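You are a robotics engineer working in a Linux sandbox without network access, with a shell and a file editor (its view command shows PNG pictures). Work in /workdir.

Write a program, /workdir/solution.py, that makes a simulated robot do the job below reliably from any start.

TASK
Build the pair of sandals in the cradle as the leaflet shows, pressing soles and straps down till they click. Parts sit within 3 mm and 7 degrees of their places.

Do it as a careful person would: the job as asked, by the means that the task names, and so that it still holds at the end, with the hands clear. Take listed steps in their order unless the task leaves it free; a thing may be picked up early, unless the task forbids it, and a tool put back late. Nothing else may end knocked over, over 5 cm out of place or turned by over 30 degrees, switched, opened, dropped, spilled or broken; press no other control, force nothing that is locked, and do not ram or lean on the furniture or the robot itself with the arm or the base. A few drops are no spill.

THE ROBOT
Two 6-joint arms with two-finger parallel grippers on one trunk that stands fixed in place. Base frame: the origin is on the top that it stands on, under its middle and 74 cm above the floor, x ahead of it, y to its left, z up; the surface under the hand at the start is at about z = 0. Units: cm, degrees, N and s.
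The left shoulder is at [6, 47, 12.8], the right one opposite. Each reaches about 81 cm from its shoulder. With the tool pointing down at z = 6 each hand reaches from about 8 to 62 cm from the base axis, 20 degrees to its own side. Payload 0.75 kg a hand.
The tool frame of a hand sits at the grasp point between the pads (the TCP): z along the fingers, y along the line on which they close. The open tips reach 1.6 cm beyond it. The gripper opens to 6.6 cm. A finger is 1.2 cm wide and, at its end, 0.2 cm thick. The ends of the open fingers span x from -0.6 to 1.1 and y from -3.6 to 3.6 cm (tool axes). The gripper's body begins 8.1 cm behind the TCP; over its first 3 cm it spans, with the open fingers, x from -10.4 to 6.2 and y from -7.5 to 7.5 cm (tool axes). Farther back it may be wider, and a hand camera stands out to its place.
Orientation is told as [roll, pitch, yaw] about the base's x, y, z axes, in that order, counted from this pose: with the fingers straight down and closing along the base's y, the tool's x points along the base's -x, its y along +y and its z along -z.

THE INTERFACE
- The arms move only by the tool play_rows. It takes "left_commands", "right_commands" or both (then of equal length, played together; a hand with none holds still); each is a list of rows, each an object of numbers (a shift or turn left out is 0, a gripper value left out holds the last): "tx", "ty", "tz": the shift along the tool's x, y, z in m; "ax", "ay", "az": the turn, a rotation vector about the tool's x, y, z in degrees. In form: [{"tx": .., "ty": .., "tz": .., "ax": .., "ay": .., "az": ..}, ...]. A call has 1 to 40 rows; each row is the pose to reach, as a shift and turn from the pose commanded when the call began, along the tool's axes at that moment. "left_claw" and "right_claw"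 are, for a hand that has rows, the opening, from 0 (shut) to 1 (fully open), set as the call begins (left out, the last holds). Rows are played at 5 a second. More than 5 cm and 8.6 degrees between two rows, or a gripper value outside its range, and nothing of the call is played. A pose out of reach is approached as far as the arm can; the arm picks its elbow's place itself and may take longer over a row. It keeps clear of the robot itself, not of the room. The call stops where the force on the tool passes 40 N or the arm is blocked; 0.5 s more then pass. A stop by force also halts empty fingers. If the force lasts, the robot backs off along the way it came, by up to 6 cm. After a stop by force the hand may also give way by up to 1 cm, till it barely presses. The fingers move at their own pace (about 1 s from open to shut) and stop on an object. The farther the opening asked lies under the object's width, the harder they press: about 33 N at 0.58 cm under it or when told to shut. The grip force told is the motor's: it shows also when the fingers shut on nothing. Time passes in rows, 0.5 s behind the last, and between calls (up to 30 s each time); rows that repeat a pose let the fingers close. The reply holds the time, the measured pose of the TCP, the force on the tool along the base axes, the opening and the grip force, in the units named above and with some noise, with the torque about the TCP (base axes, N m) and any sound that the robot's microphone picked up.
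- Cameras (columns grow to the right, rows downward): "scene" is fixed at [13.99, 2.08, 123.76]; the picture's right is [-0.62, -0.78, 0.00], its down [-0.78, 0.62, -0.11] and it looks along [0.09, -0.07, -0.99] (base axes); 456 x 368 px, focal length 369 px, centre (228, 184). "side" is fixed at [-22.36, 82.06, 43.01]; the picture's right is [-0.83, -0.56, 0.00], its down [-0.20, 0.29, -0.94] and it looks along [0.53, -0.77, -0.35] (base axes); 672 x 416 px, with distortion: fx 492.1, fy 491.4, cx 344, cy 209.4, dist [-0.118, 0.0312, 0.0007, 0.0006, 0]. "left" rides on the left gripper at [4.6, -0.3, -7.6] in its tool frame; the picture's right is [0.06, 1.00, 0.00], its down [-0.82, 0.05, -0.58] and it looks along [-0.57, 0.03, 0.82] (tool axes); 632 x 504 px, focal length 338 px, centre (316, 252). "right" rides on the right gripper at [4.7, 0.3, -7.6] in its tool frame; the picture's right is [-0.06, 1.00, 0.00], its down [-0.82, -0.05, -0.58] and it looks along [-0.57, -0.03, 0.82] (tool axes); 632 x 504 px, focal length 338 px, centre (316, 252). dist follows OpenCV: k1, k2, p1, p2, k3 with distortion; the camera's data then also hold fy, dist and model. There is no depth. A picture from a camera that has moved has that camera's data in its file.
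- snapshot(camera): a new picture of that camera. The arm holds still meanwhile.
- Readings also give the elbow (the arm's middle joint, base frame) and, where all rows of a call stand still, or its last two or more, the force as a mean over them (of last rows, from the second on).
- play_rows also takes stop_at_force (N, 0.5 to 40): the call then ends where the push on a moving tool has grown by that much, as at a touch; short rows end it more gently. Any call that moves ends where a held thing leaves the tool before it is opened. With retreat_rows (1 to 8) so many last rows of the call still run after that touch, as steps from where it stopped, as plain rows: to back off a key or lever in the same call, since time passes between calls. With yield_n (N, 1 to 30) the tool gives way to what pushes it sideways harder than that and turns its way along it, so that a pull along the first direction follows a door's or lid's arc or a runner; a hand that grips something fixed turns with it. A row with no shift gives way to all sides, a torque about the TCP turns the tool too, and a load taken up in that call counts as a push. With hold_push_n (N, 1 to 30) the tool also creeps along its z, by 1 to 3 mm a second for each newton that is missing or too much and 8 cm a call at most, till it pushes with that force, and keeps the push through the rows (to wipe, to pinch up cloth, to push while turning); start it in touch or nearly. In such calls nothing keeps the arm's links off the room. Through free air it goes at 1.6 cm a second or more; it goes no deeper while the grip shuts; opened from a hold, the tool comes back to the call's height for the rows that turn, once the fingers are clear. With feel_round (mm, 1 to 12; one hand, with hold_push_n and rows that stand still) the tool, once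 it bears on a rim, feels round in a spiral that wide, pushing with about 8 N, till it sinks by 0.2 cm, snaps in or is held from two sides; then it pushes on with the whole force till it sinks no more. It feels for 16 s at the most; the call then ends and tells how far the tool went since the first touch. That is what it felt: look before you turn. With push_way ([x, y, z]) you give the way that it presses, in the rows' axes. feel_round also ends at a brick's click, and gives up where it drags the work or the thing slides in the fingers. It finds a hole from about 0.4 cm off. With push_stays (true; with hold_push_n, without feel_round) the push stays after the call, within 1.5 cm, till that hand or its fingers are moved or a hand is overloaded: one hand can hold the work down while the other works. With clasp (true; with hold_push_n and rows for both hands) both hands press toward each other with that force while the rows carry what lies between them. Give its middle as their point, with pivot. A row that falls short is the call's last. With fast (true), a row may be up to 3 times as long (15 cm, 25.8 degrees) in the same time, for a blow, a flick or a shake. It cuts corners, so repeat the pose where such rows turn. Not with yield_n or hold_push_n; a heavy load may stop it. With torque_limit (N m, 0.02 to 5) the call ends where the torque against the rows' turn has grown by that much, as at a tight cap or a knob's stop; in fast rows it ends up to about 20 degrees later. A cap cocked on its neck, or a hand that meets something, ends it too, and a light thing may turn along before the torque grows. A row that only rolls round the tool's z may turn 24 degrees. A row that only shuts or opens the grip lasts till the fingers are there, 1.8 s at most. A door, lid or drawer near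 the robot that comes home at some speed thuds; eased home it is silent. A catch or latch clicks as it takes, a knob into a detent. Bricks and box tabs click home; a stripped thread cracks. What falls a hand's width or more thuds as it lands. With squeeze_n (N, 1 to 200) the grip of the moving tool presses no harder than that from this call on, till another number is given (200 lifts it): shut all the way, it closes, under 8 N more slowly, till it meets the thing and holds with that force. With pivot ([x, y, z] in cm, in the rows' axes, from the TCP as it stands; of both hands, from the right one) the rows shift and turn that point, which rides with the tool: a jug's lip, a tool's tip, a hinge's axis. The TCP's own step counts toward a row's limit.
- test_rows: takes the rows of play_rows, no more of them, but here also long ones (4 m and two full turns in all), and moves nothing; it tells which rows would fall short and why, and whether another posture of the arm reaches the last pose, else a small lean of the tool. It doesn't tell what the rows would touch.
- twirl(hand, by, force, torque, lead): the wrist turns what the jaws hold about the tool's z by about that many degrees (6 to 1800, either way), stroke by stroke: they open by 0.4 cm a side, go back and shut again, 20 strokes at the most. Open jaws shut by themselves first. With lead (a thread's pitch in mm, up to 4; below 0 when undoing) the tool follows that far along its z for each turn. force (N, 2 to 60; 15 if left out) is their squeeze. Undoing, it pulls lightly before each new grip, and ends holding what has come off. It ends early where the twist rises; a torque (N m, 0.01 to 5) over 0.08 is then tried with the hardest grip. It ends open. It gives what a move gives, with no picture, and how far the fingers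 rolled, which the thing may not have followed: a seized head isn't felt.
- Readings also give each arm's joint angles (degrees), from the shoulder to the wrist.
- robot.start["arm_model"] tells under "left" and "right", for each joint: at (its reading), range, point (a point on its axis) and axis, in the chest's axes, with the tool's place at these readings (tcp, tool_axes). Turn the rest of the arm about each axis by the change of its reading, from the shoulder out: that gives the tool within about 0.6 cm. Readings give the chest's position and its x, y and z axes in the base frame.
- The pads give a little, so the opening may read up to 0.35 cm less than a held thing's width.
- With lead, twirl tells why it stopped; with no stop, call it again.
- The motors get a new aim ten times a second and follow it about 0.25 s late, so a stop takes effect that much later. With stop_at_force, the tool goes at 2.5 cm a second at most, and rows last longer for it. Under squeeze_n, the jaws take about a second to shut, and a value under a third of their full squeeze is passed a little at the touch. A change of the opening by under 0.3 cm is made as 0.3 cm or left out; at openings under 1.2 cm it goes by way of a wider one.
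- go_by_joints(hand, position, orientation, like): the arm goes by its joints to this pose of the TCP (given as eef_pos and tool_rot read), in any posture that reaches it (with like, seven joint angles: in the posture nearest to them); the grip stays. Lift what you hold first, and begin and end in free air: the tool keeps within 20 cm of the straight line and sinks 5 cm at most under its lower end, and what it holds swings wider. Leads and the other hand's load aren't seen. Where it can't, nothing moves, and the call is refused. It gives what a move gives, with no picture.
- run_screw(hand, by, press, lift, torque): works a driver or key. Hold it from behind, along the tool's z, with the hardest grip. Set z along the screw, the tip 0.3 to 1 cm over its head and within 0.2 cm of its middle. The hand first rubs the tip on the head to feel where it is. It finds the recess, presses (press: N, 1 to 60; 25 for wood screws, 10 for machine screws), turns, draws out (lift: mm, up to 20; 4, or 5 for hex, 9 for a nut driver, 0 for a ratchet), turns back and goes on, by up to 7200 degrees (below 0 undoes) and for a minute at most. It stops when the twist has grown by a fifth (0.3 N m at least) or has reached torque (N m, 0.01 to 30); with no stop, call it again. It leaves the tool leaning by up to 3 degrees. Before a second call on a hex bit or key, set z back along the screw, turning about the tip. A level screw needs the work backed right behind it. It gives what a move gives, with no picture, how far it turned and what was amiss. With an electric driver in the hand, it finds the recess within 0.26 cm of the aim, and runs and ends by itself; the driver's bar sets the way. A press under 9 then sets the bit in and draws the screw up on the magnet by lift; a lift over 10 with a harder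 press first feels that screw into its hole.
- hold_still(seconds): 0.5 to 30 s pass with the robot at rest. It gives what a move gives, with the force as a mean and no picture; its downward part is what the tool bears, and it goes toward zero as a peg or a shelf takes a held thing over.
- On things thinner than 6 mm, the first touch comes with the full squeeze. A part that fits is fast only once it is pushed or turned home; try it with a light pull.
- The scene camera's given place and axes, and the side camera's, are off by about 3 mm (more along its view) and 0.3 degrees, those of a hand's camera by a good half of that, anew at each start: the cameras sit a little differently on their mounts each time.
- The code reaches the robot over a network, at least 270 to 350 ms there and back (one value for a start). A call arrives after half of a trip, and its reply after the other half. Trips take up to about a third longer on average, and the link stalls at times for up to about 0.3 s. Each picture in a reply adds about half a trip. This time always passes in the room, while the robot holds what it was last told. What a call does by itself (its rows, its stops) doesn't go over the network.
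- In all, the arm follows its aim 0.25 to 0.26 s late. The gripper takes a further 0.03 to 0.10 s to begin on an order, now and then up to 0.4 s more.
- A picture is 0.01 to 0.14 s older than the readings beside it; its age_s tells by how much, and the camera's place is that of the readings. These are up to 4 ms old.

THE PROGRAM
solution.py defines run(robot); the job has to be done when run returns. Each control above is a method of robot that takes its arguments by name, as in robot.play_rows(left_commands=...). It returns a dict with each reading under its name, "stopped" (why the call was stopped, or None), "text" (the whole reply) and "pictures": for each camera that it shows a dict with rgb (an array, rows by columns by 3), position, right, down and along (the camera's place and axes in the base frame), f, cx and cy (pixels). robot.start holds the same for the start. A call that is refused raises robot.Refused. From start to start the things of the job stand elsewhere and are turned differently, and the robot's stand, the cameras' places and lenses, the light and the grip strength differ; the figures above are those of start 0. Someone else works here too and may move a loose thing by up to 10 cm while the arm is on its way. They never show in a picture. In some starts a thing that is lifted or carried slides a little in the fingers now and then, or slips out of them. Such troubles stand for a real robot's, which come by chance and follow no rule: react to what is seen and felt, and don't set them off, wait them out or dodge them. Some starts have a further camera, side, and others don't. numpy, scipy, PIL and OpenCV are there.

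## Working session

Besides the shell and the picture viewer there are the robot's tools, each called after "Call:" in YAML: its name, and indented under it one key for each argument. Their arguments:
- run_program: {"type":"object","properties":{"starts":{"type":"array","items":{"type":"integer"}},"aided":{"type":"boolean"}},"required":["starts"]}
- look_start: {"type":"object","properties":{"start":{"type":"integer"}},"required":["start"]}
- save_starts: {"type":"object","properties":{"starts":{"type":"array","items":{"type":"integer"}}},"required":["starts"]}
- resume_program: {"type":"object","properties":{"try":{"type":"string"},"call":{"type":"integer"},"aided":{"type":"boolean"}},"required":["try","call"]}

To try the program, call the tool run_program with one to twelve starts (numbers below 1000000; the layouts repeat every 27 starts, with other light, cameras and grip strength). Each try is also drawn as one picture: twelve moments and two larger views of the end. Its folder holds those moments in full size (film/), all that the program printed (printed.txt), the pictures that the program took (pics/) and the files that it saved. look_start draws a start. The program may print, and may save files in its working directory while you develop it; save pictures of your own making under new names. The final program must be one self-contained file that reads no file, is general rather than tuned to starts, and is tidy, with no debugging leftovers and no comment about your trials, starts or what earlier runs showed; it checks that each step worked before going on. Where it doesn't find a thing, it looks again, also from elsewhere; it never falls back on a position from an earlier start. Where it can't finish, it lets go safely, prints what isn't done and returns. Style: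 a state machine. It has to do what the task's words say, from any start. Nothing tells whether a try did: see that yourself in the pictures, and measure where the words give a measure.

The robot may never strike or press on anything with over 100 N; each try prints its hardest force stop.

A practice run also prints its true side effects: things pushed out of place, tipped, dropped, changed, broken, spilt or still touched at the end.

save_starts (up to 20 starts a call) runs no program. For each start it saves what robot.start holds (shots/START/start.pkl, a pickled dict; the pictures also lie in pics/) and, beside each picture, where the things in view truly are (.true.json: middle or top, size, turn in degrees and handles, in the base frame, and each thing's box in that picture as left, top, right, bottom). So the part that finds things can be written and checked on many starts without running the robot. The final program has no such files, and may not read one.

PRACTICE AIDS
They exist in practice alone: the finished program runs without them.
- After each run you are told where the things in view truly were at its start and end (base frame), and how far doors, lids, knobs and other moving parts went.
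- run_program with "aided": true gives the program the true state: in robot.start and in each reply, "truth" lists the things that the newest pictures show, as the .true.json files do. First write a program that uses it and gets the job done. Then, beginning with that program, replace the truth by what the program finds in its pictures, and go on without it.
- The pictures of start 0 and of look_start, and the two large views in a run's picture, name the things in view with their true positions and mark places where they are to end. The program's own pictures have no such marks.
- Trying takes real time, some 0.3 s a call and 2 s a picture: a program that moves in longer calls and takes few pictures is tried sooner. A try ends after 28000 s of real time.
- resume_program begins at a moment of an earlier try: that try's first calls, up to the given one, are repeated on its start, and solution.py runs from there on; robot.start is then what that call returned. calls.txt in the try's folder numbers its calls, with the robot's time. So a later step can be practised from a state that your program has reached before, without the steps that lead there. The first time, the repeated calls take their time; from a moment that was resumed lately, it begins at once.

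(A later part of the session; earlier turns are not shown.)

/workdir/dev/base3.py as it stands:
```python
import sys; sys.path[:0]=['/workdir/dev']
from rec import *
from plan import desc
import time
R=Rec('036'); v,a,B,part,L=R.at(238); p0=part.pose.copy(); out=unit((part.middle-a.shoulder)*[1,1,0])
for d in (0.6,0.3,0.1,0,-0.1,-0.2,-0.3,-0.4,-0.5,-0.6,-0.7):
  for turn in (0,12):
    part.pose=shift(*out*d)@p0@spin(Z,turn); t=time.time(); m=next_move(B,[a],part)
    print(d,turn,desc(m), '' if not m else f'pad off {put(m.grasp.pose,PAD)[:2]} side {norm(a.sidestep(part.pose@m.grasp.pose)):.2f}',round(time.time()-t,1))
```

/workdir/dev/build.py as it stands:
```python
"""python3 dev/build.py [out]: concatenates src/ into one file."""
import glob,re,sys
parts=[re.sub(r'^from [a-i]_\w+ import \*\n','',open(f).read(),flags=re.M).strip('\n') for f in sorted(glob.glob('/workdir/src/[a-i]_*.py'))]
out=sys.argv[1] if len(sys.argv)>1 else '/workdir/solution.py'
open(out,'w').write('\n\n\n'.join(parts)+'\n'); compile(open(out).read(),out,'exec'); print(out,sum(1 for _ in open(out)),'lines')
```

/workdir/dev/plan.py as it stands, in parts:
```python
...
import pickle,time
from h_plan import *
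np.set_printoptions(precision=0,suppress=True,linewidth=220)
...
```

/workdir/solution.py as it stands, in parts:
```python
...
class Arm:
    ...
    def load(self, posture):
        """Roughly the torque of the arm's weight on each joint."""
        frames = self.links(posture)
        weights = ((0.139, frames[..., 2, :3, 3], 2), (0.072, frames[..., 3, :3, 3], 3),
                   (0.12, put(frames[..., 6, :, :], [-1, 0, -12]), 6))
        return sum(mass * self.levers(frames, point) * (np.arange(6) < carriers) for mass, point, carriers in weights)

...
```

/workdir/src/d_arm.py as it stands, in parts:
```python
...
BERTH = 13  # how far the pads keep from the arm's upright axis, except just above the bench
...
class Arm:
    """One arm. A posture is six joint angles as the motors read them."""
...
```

```bash
cd /workdir && sed -i '1s/.*/from b_shapes import */' src/d_arm.py && head -3 src/d_arm.py && python3 dev/base3.py; tail -3 /tmp/plan_before.txt
```

```text
from b_shapes import *
# ---------------------------------------------------------------------- arms

0.6 0 heel cus 1 at 12,36,1 c14.4 l w2.3+1.8 b-3 q -63,-3,145,-3,68,-1 > -53,39,70,-29,84,-60  pad off [-0.  0.] side 0.44 16.6
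0.6 12 heel cus 1 at 12,36,1 c14.4 l w2.3+1.8 b10 q -69,-4,145,1,68,3 > -53,39,70,-29,84,-60  pad off [0. 0.] side 0.44 15.4
0.3 0 heel cus 1 at 11,36,1 c14.4 l w2.3+1.8 b-3 q -63,-4,145,-3,68,-1 > -53,39,70,-29,84,-60  pad off [-0.  0.] side 0.74 15.0
0.3 12 heel cus 1 at 11,36,1 c14.4 l w2.3+1.8 b10 q -69,-4,145,1,68,3 > -53,39,70,-29,84,-60  pad off [0. 0.] side 0.74 13.7
0.1 0 heel cus 1 at 11,36,1 c14.4 l w2.3+1.8 b-3 q -63,-4,146,-3,68,-1 > -53,39,70,-29,84,-60  pad off [-0.  0.] side 0.94 13.7
0.1 12 heel cus 1 at 11,36,1 c16.0 l w2.3+1.8 b14 q -69,4,141,1,73,3 > -51,43,67,-36,89,-57  pad off [-0. -0.] side 0.74 13.9
0 0 heel cus 1 at 11,36,1 c14.4 l w2.3+1.8 b-3 q -63,-4,146,-3,68,-1 > -53,39,70,-29,84,-60  pad off [-0.  0.] side 1.04 13.1
0 12 heel cus 1 at 11,36,1 c17.2 l w2.3+0.8 b14 q -69,4,141,1,73,3 > -51,43,67,-36,89,-57  pad off [-0. -0.] side 0.84 12.4
-0.1 0 heel cus 1 at 11,36,1 c14.4 l w2.3+1.8 b-3 q -63,-5,146,-3,68,-1 > -53,39,70,-29,84,-60  pad off [-0.  0.] side 1.14 12.0
-0.1 12 heel cus 1 at 11,36,1 c17.2 l w2.3+1.8 b14 q -69,4,141,1,73,3 > -50,43,66,-36,90,-57  pad off [-0. -0.] side 0.74 12.0
-0.2 0 heel cus 1 at 11,36,1 c14.4 l w2.3+1.8 b-3 q -63,-5,146,-3,68,-1 > -53,39,70,-29,84,-60  pad off [-0.  0.] side 1.24 12.5
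-0.2 12 heel cus 1 at 11,36,1 c18.4 l w2.3+0.8 b14 q -69,4,141,1,73,3 > -50,43,66,-36,90,-57  pad off [-0. -0.] side 0.84 11.7
-0.3 0 heel cus 1 at 11,37,1 c16.0 l w2.3+1.8 b-5 q -63,3,141,-3,73,-1 > -51,43,67,-36,89,-57  pad off [ 0. -0.] side 1.14 12.4
-0.3 12 heel cus 1 at 11,37,1 c24.2 l w2.3+0.8 b14 q -69,3,142,1,73,3 > -51,43,67,-36,89,-57  pad off [-0. -0.] side 1.14 23.9
-0.4 0 heel cus 1 at 11,37,1 c16.0 l w2.3+1.8 b-5 q -63,3,142,-3,73,-1 > -51,43,67,-36,89,-57  pad off [ 0. -0.] side 1.24 13.9
-0.4 12 heel cus 1 at 11,37,1 c24.2 l w2.3+1.8 b14 q -69,3,141,1,73,3 > -50,43,66,-36,90,-57  pad off [-0. -0.] side 1.04 24.7
-0.5 0 heel cus 1 at 11,37,1 c17.2 l w2.3+1.8 b-5 q -63,3,141,-3,73,-1 > -50,43,66,-36,90,-57  pad off [ 0. -0.] side 1.14 13.0
-0.5 12 heel cus 1 at 11,37,1 c25.4 l w2.3+0.8 b14 q -69,3,142,1,73,3 > -50,43,66,-36,90,-57  pad off [-0. -0.] side 1.14 21.9
-0.6 0 heel cus 1 at 11,37,1 c17.2 l w2.3+1.8 b-5 q -63,3,142,-3,73,-1 > -50,43,66,-36,90,-57  pad off [ 0. -0.] side 1.24 10.8
-0.6 12 -  0.1
-0.7 0 heel cus 1 at 11,37,1 c24.2 l w2.3+1.8 b-5 q -63,3,142,-3,73,-1 > -50,43,66,-36,90,-57  pad off [ 0. -0.] side 1.34 21.1
-0.7 12 -  0.1
    E,P=pickle.load(open('/workdir/dev/cals.pkl','rb'))[s]; arms=[Hand(None,'left'),Hand(None,'right')]
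        ~~~~~~~~~~~~~~~~~~~~~~~~~~~~~~~~~~~~~~~~~~~~~~~^^^
KeyError: 0
```

```bash
cd /workdir && python3 dev/build.py && awk 'length>120' solution.py | wc -l && cp solution.py dev/candidate_039.py && K=$(python3 -c "
import sys; sys.path[:0]=['src']
import pickle
print(sorted(set(pickle.load(open('dev/cals.pkl','rb')))&set(pickle.load(open('dev/stocks.pkl','rb')))))") && echo $K && sed 's/^from h_plan import \*/from candidate_035 import */' dev/plan.py > dev/plan_old.py && (python3 dev/plan_old.py "$K" v > /tmp/plan_before.txt 2>&1 &) ; (python3 dev/plan.py "$K" v > /tmp/plan_after.txt 2>&1 &); sleep 1; python3 -m pyflakes solution.py 2>&1 | head
```

```text
/workdir/solution.py 2395 lines
0
[1, 3, 5, 8, 12, 14, 15, 16, 23]
python3.13: No module named pyflakes
```

Call:
run_program:
  starts: [145,172,199,226]

```text
start 145: the program ran to its end; ended at 1397 s after 683 calls; force stops 0; side effects: none; picture: runs/039_start145/film.png
truly, at the start (base frame, cm): left outsole middle [28.5, 13.9, 0.8], turned 5.0 degrees; heel cushion middle [11.3, 36.1, 0.8], turned 164.0 degrees; right outsole middle [29.0, -20.1, 0.8], turned -4.0 degrees; heel cushion middle [56.2, -44.0, 0.8], turned -105.0 degrees; left cork midsole middle [26.8, 25.1, 0.9], turned -4.0 degrees; left footbed middle [25.5, 34.8, 0.4], turned 5.0 degrees; heel strap middle [38.8, 34.6, 0.9], turned 75.0 degrees; ankle strap middle [42.4, 16.6, 0.8], turned 6.0 degrees; middle strap middle [37.7, 44.9, 0.8], turned 77.0 degrees; toe strap middle [61.1, 36.8, 0.8], turned -7.0 degrees; right cork midsole middle [27.0, -31.0, 0.9], turned -7.0 degrees; right footbed middle [24.7, -43.2, 0.4], turned 10.0 degrees; heel strap middle [57.0, -26.6, 0.9], turned -51.0 degrees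; ankle strap middle [14.2, -1.4, 0.8], turned -142.0 degrees; middle strap middle [46.0, 3.1, 0.8], turned 82.0 degrees; toe strap middle [33.9, -54.7, 0.8], turned 166.0 degrees
truly, at the end (base frame, cm): left outsole middle [32.3, 2.5, 2.0], turned 0.0 degrees; heel cushion middle [26.0, 2.6, 3.4], turned -127.0 degrees; right outsole middle [32.3, -8.5, 2.0], turned 0.0 degrees; heel cushion middle [26.0, -8.5, 3.4], turned -129.0 degrees; left cork midsole middle [32.3, 2.5, 3.0], turned 0.0 degrees; left footbed middle [32.3, 2.5, 3.9], turned 0.0 degrees; heel strap middle [26.4, 2.6, 5.1], turned 0.0 degrees; ankle strap middle [31.6, 2.7, 5.4], turned 179.0 degrees; middle strap middle [34.5, 2.7, 4.9], turned -180.0 degrees; toe strap middle [37.4, 2.4, 4.5], turned -180.0 degrees; right cork midsole middle [32.3, -8.5, 3.0], turned 0.0 degrees; right footbed middle [32.3, -8.5, 3.9], turned 0.0 degrees; heel strap middle [26.4, -8.6, 5.1], turned 0.0 degrees; ankle strap middle [31.6, -8.7, 5.4], turned 179.0 degrees; middle strap middle [34.5, -8.7, 4.9], turned 180.0 degrees; toe strap middle [37.4, -8.4, 4.5], turned 180.0 degrees
Both sandals are built.
Slides in the fingers: 0. Troubles: none.

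start 172: the program ran to its end; ended at 1512 s after 760 calls; force stops 0; side effects: none; picture: runs/039_start172/film.png
truly, at the start (base frame, cm): left outsole middle [28.5, 13.9, 0.8], turned 5.0 degrees; heel cushion middle [11.3, 36.1, 0.8], turned 164.0 degrees; right outsole middle [29.0, -20.1, 0.8], turned -4.0 degrees; heel cushion middle [56.2, -44.0, 0.8], turned -105.0 degrees; left cork midsole middle [26.8, 25.1, 0.9], turned -4.0 degrees; left footbed middle [25.5, 34.8, 0.4], turned 5.0 degrees; heel strap middle [38.8, 34.6, 0.9], turned 75.0 degrees; ankle strap middle [42.4, 16.6, 0.8], turned 6.0 degrees; middle strap middle [37.7, 44.9, 0.8], turned 77.0 degrees; toe strap middle [61.1, 36.8, 0.8], turned -7.0 degrees; right cork midsole middle [27.0, -31.0, 0.9], turned -7.0 degrees; right footbed middle [24.7, -43.2, 0.4], turned 10.0 degrees; heel strap middle [57.0, -26.6, 0.9], turned -51.0 degrees; ankle strap middle [14.2, -1.4, 0.8], turned -142.0 degrees; middle strap middle [46.0, 3.1, 0.8], turned 82.0 degrees; toe strap middle [33.9, -54.7, 0.8], turned 166.0 degrees
truly, at the end (base frame, cm): left outsole middle [32.2, 2.5, 2.0], turned 0.0 degrees; heel cushion middle [26.0, 2.5, 3.4], turned 79.0 degrees; right outsole middle [32.3, -8.5, 2.0], turned 0.0 degrees; heel cushion middle [26.0, -8.6, 3.4], turned -133.0 degrees; left cork midsole middle [32.2, 2.5, 3.0], turned 0.0 degrees; left footbed middle [32.2, 2.5, 3.9], turned 0.0 degrees; heel strap middle [26.3, 2.6, 5.1], turned 0.0 degrees; ankle strap middle [31.5, 2.7, 5.4], turned 180.0 degrees; middle strap middle [34.4, 2.7, 4.9], turned 180.0 degrees; toe strap middle [37.4, 2.4, 4.5], turned -180.0 degrees; right cork midsole middle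 [32.3, -8.5, 3.0], turned -1.0 degrees; right footbed middle [32.3, -8.5, 3.9], turned -1.0 degrees; heel strap middle [26.4, -8.6, 5.1], turned 0.0 degrees; ankle strap middle [31.6, -8.7, 5.4], turned 179.0 degrees; middle strap middle [34.5, -8.7, 4.9], turned 179.0 degrees; toe strap middle [37.4, -8.5, 4.5], turned 179.0 degrees
Both sandals are built.
Slides in the fingers: 0. Troubles: the cork midsole isn't where it was.

start 199: the program ran to its end; ended at 1292 s after 650 calls; force stops 0; side effects: none; picture: runs/039_start199/film.png
truly, at the start (base frame, cm): left outsole middle [28.5, 13.9, 0.8], turned 5.0 degrees; heel cushion middle [11.3, 36.1, 0.8], turned 164.0 degrees; right outsole middle [29.0, -20.1, 0.8], turned -4.0 degrees; heel cushion middle [56.2, -44.0, 0.8], turned -105.0 degrees; left cork midsole middle [26.8, 25.1, 0.9], turned -4.0 degrees; left footbed middle [25.5, 34.8, 0.4], turned 5.0 degrees; heel strap middle [38.8, 34.6, 0.9], turned 75.0 degrees; ankle strap middle [42.4, 16.6, 0.8], turned 6.0 degrees; middle strap middle [37.7, 44.9, 0.8], turned 77.0 degrees; toe strap middle [61.1, 36.8, 0.8], turned -7.0 degrees; right cork midsole middle [27.0, -31.0, 0.9], turned -7.0 degrees; right footbed middle [24.7, -43.2, 0.4], turned 10.0 degrees; heel strap middle [57.0, -26.6, 0.9], turned -51.0 degrees; ankle strap middle [14.2, -1.4, 0.8], turned -142.0 degrees; middle strap middle [46.0, 3.1, 0.8], turned 82.0 degrees; toe strap middle [33.9, -54.7, 0.8], turned 166.0 degrees
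truly, at the end (base frame, cm): left outsole middle [32.2, 2.6, 2.0], turned 0.0 degrees; heel cushion middle [25.9, 2.6, 3.4], turned -125.0 degrees; right outsole middle [32.3, -8.6, 2.0], turned 0.0 degrees; heel cushion middle [26.0, -8.7, 3.4], turned -122.0 degrees; left cork midsole middle [32.2, 2.6, 3.0], turned 0.0 degrees; left footbed middle [32.2, 2.6, 3.9], turned 0.0 degrees; heel strap middle [26.4, 2.7, 5.1], turned 0.0 degrees; ankle strap middle [31.6, 2.8, 5.4], turned 180.0 degrees; middle strap middle [34.5, 2.7, 4.9], turned 179.0 degrees; toe strap middle [37.4, 2.4, 4.5], turned 179.0 degrees; right cork midsole middle [32.3, -8.6, 3.0], turned 0.0 degrees; right footbed middle [32.3, -8.6, 3.9], turned 0.0 degrees; heel strap middle [26.4, -8.8, 5.1], turned 1.0 degrees; ankle strap middle [31.6, -8.8, 5.4], turned 179.0 degrees; middle strap middle [34.5, -8.7, 4.9], turned -179.0 degrees; toe strap middle [37.4, -8.4, 4.5], turned -180.0 degrees
Both sandals are built.
Slides in the fingers: 1. Troubles: none.

start 226: the program ran to its end; ended at 1341 s after 681 calls; force stops 0; side effects: none; picture: runs/039_start226/film.png
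truly, at the start (base frame, cm): left outsole middle [28.5, 13.9, 0.8], turned 5.0 degrees; heel cushion middle [11.3, 36.1, 0.8], turned 164.0 degrees; right outsole middle [29.0, -20.1, 0.8], turned -4.0 degrees; heel cushion middle [56.2, -44.0, 0.8], turned -105.0 degrees; left cork midsole middle [26.8, 25.1, 0.9], turned -4.0 degrees; left footbed middle [25.5, 34.8, 0.4], turned 5.0 degrees; heel strap middle [38.8, 34.6, 0.9], turned 75.0 degrees; ankle strap middle [42.4, 16.6, 0.8], turned 6.0 degrees; middle strap middle [37.7, 44.9, 0.8], turned 77.0 degrees; toe strap middle [61.1, 36.8, 0.8], turned -7.0 degrees; right cork midsole middle [27.0, -31.0, 0.9], turned -7.0 degrees; right footbed middle [24.7, -43.2, 0.4], turned 10.0 degrees; heel strap middle [57.0, -26.6, 0.9], turned -51.0 degrees; ankle strap middle [14.2, -1.4, 0.8], turned -142.0 degrees; middle strap middle [46.0, 3.1, 0.8], turned 82.0 degrees; toe strap middle [33.9, -54.7, 0.8], turned 166.0 degrees
truly, at the end (base frame, cm): left outsole middle [32.1, 2.6, 2.0], turned 0.0 degrees; heel cushion middle [25.9, 2.6, 3.4], turned -116.0 degrees; right outsole middle [32.2, -8.5, 2.0], turned 0.0 degrees; heel cushion middle [26.0, -8.6, 3.4], turned -173.0 degrees; left cork midsole middle [32.1, 2.6, 3.0], turned 0.0 degrees; left footbed middle [32.1, 2.6, 3.9], turned 1.0 degrees; heel strap middle [26.3, 2.7, 5.1], turned 1.0 degrees; ankle strap middle [31.4, 2.8, 5.4], turned -180.0 degrees; middle strap middle [34.4, 2.8, 4.9], turned -180.0 degrees; toe strap middle [37.3, 2.5, 4.5], turned -180.0 degrees; right cork midsole middle [32.2, -8.5, 3.0], turned 0.0 degrees; right footbed middle [32.2, -8.5, 3.9], turned 0.0 degrees; heel strap middle [26.4, -8.7, 5.1],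 turned 0.0 degrees; ankle strap middle [31.5, -8.7, 5.4], turned 180.0 degrees; middle strap middle [34.5, -8.7, 4.9], turned 180.0 degrees; toe strap middle [37.4, -8.4, 4.5], turned 180.0 degrees
Both sandals are built.
Slides in the fingers: 0. Troubles: none.
```

```bash
cd /workdir && md5sum solution.py dev/candidate_039.py runs/039_start145/solution.py && wc -l /tmp/plan_before.txt /tmp/plan_after.txt && diff <(sed -E 's/ [0-9.]+$//' /tmp/plan_before.txt) <(sed -E 's/ [0-9.]+$//' /tmp/plan_after.txt); grep -c FAIL /tmp/plan_before.txt /tmp/plan_after.txt; pgrep -af "dev/plan" ; diff dev/candidate_035.py solution.py
```

```text
f045c423765f059cc7be967831dd44bf  solution.py
f045c423765f059cc7be967831dd44bf  dev/candidate_039.py
f045c423765f059cc7be967831dd44bf  runs/039_start145/solution.py
  203 /tmp/plan_before.txt
  202 /tmp/plan_after.txt
  405 total
31c31
<    heel cus 1 at 20,49,1 c12.8 l w2.3+1.8 b-15 q 10,-14,150,-1,57,-2 > -62,39,68,-11,82,-45 
---
>    heel cus 1 at 20,49,1 c13.1 l w2.3+1.8 b-25 q 0,-2,142,6,67,9 > -55,39,70,-27,82,-58 
53c53
<    footbed  1 at 27,39,0 c3.3 l w4.9+1.7 b14 q -17,-21,157,-6,30,16 > -67,30,81,15,64,-73 
---
>    footbed  1 at 27,39,0 c3.3 l w4.9+1.7 b0 q -20,-11,148,-1,44,9 > -62,34,73,1,73,-62 
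77,78c77,78
<    footbed  1 at 26,40,0 c2.0 l w4.9+1.7 b0 q -21,-15,151,-2,44,-21 > -64,21,94,-2,63,-64 
<    middle s-1 at 26,-34,1 c1.8 r w5.3+1.3 b48 q 39,23,112,-5,88,-2 > 39,26,107,27,82,33 ASIDE 22,-21,1
---
>    footbed  1 at 26,40,0 c2.1 l w4.9+1.7 b-14 q -17,-5,142,-7,56,-13 > -58,26,88,-14,73,-54 
>    middle s-1 at 26,-34,1 c1.8 r w5.3+1.3 b54 q 38,19,116,-5,82,-3 > 41,22,110,25,77,35 ASIDE 22,-21,1
90c90
<    heel str-1 at 21,-53,1 c5.6 r w0.3+1.8 b-30 q 9,-23,153,-21,56,-100 > 67,9,117,-19,61,-95 ASIDE 25,-21,1
---
>    heel str-1 at 21,-53,1 c5.9 r w0.3+1.8 b-30 q 9,-23,153,-21,56,-100 > 67,9,117,-19,61,-95 ASIDE 25,-21,1
100c100
<    footbed -1 at 26,-47,0 c2.2 r w4.9+1.7 b0 q -3,-17,153,4,44,16 > 54,17,102,1,61,53 
---
>    footbed -1 at 26,-47,0 c2.2 r w4.9+1.7 b-14 q -7,-6,144,8,56,9 > 49,23,94,11,72,43 
123c123
<    footbed -1 at 26,-45,0 c2.2 r w4.9+1.7 b0 q 3,-18,153,1,44,-3 > 59,24,90,-1,65,59 
---
>    footbed -1 at 26,-45,0 c2.2 r w4.9+1.7 b-14 q 4,-6,144,0,56,-2 > 53,30,82,10,76,50 
162,163c162
<    heel cus 1 at 19,48,1 c23.9 l w1.6+0.8 b90 q -27,4,145,19,71,-163 > -67,8,125,0,65,4 ASIDE 16,24,1
<    heel cus 1 at 16,24,1 c13.4 l w2.3+1.8 b151 q -37,12,131,-38,68,149 > -47,26,104,-63,54,-64 
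---
>    heel cus 1 at 19,48,1 c20.0 l w2.3+0.8 b36 q 11,19,130,-5,86,149 > -51,44,65,-35,91,-55 
180c179
<   moves 23
---
>   moves 22
185c184
<    cork mid-1 at 16,-31,1 c2.5 r w5.0+1.6 b-14 q 50,-11,148,13,52,36 > 53,31,82,9,75,47 
---
>    cork mid-1 at 16,-31,1 c2.7 r w5.0+1.6 b-28 q 42,-1,143,19,62,24 > 49,39,73,19,88,43 
/tmp/plan_before.txt:0
/tmp/plan_after.txt:0
622a623
> BERTH = 13  # how far the pads keep from the arm's upright axis, except just above the bench
761c762
<             stopped = self.link.call("play_rows", **options)["stopped"]
---
>             reply = self.link.call("play_rows", **options)
763c764
<             if stopped or np.abs(self.posture - self.command).max() > 12:
---
>             if reply["stopped"] or np.abs(self.posture - self.command).max() > 12:
765c766,768
<                 raise Stopped(stopped or f"the {self.hand} arm didn't follow")
---
>                 raise Stopped(reply["stopped"] or f"the {self.hand} arm didn't follow")
>             if any("out of reach" in name for name in reply):
>                 self.command, self.adrift = self.lead(self.posture, 0), True
778,789c781,789
<     def straight(self, start, goal, pace):
<         step = to_step(inv(start) @ goal)
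<         count = int(max(norm(step[:3]) / pace, norm(step[3:]) / 6)) + 1
<         return self.solve(np.array([start @ to_pose(step * (k + 1) / count) for k in range(count)]))
< 
<     def line(self, goal, pace=1.5, opening=None):
<         self.follow(self.straight(self.pose, goal, pace), opening)
< 
<     def sink(self, depth, pace=0.3):
<         """Lowers the command straight down, leaving each joint's lead as it is."""
<         pose, count = self.pose, int(abs(depth) / pace) + 1
<         postures = self.solve(raised(pose, -np.linspace(0, depth, count + 1)))
---
>     def sidestep(self, pose):
>         """The shift that the hand in this pose needs to get up past the arm's own foot."""
>         outward = (put(pose, PAD) - self.shoulder) * [1, 1, 0]
>         return unit(outward) * max(BERTH - norm(outward), 0)
> 
>     def sink(self, depth, sidestep=0):
>         """Lowers the command in a straight line that undoes a sidestep, leaving each joint's lead as it is."""
>         steps = np.outer(np.linspace(0, -1, int(abs(depth) / 0.3) + 2), np.add(sidestep, [0, 0, depth]))
>         postures = self.solve(shift(*steps.T) @ self.pose)
947a948
>     pinches += [Pinch(shift(x), 2.33, [slant], 1 - 6 * x, True, 0.95) for slant in (30, 39) for x in (-0.2, -0.4)]
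1076c1077
<                       5 * (to_arm < 11), 17 * (to_arm < 8), 12 * ((x < 6) & (np.abs(np.abs(y) - 47) < 8))], 0)
---
>                       8 * (to_arm < 11), 17 * (to_arm < 8), 12 * ((x < 6) & (np.abs(np.abs(y) - 47) < 8))], 0)
2004,2007c2005,2008
<         """Lifts the hand straight up till it is clear, as far as the arm reaches."""
<         arm = self.arm
<         poses = raised(arm.pose, np.arange(1, 11.0))
<         postures = arm.solve(poses)
---
>         """Lifts the hand till it is clear, as far as the arm reaches."""
>         arm, heights = self.arm, np.arange(1, 11)
>         start = shift(*arm.sidestep(arm.pose)) @ arm.pose
>         postures = arm.solve(raised(start, heights))
2009c2010
<         costs += 0.1 * np.arange(10) + 3 * (least - np.arange(1, 11)).clip(0)
---
>         costs += 0.1 * heights + 3 * (least - heights).clip(0)
2012c2013,2014
<             arm.line(poses[costs[reached].argmin()], 0.8)
---
>             height = heights[costs[reached].argmin()]
>             arm.follow(arm.solve(raised(start, np.linspace(0, height, int(height / 0.8) + 2)[1:])))
2139c2141
<         room = (grasp.opening - grasp.width) / 2
---
>         room, sidestep = (grasp.opening - grasp.width) / 2, arm.sidestep(self.pick_pose())
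2141c2143
<             arm.close_in(raised(self.pick_pose(), POISE), PAD, 0.08 + 0.1 * room)
---
>             arm.close_in(shift(*sidestep) @ raised(self.pick_pose(), POISE), PAD, 0.08 + 0.1 * room)
2146c2148
<             miss = put(arm.tool(self.views[-1].posture), PAD) - put(self.pick_pose(), PAD)
---
>             miss = put(arm.tool(self.views[-1].posture), PAD) - put(self.pick_pose(), PAD) - sidestep
2149c2151
<         arm.sink(miss[Z] - 0.05)
---
>         arm.sink(miss[Z] - 0.05, sidestep)
```

View /workdir/runs/039_start145/film.png

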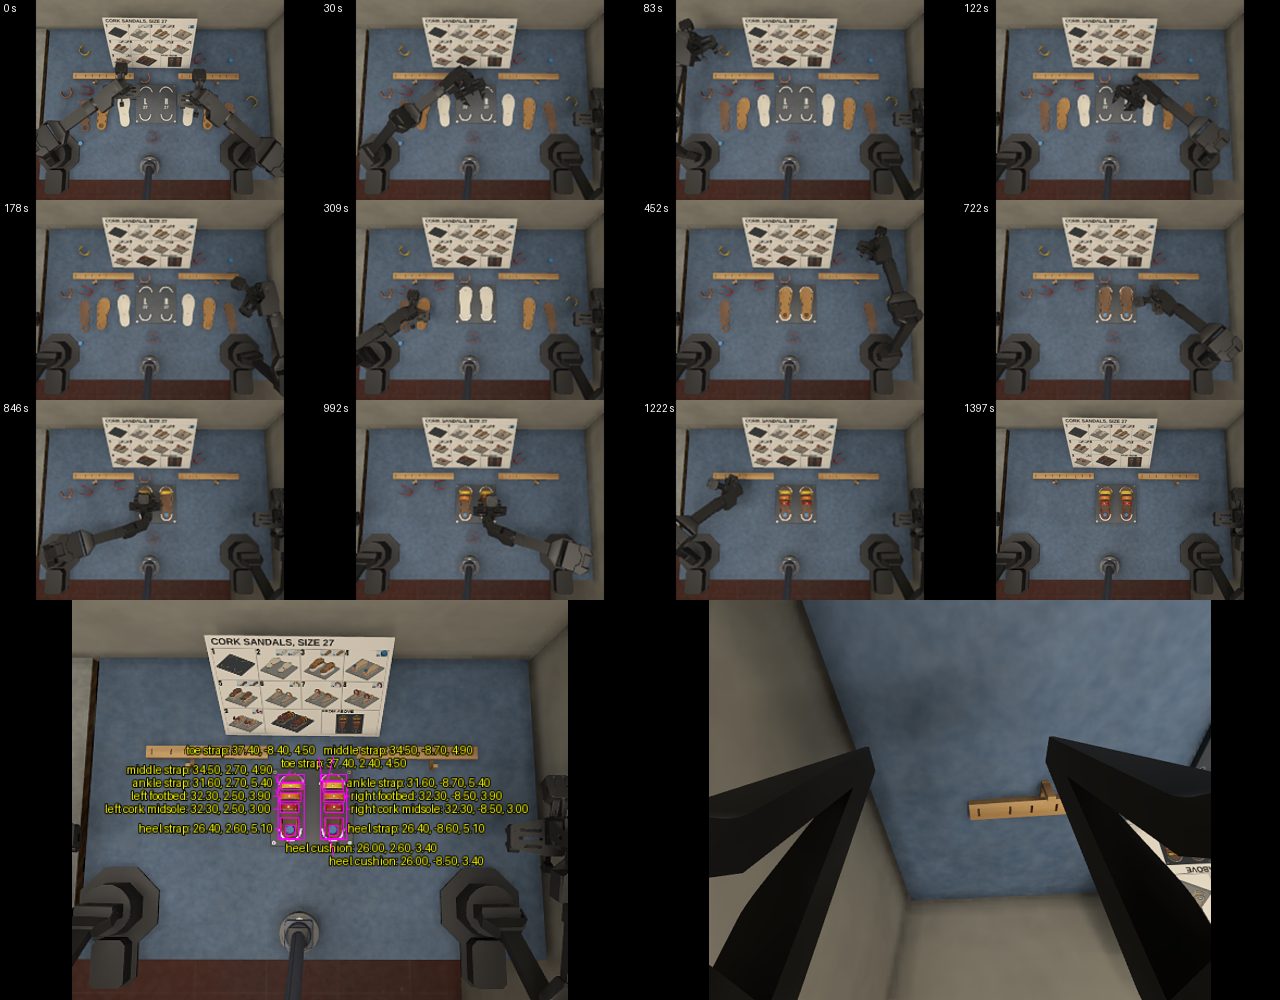

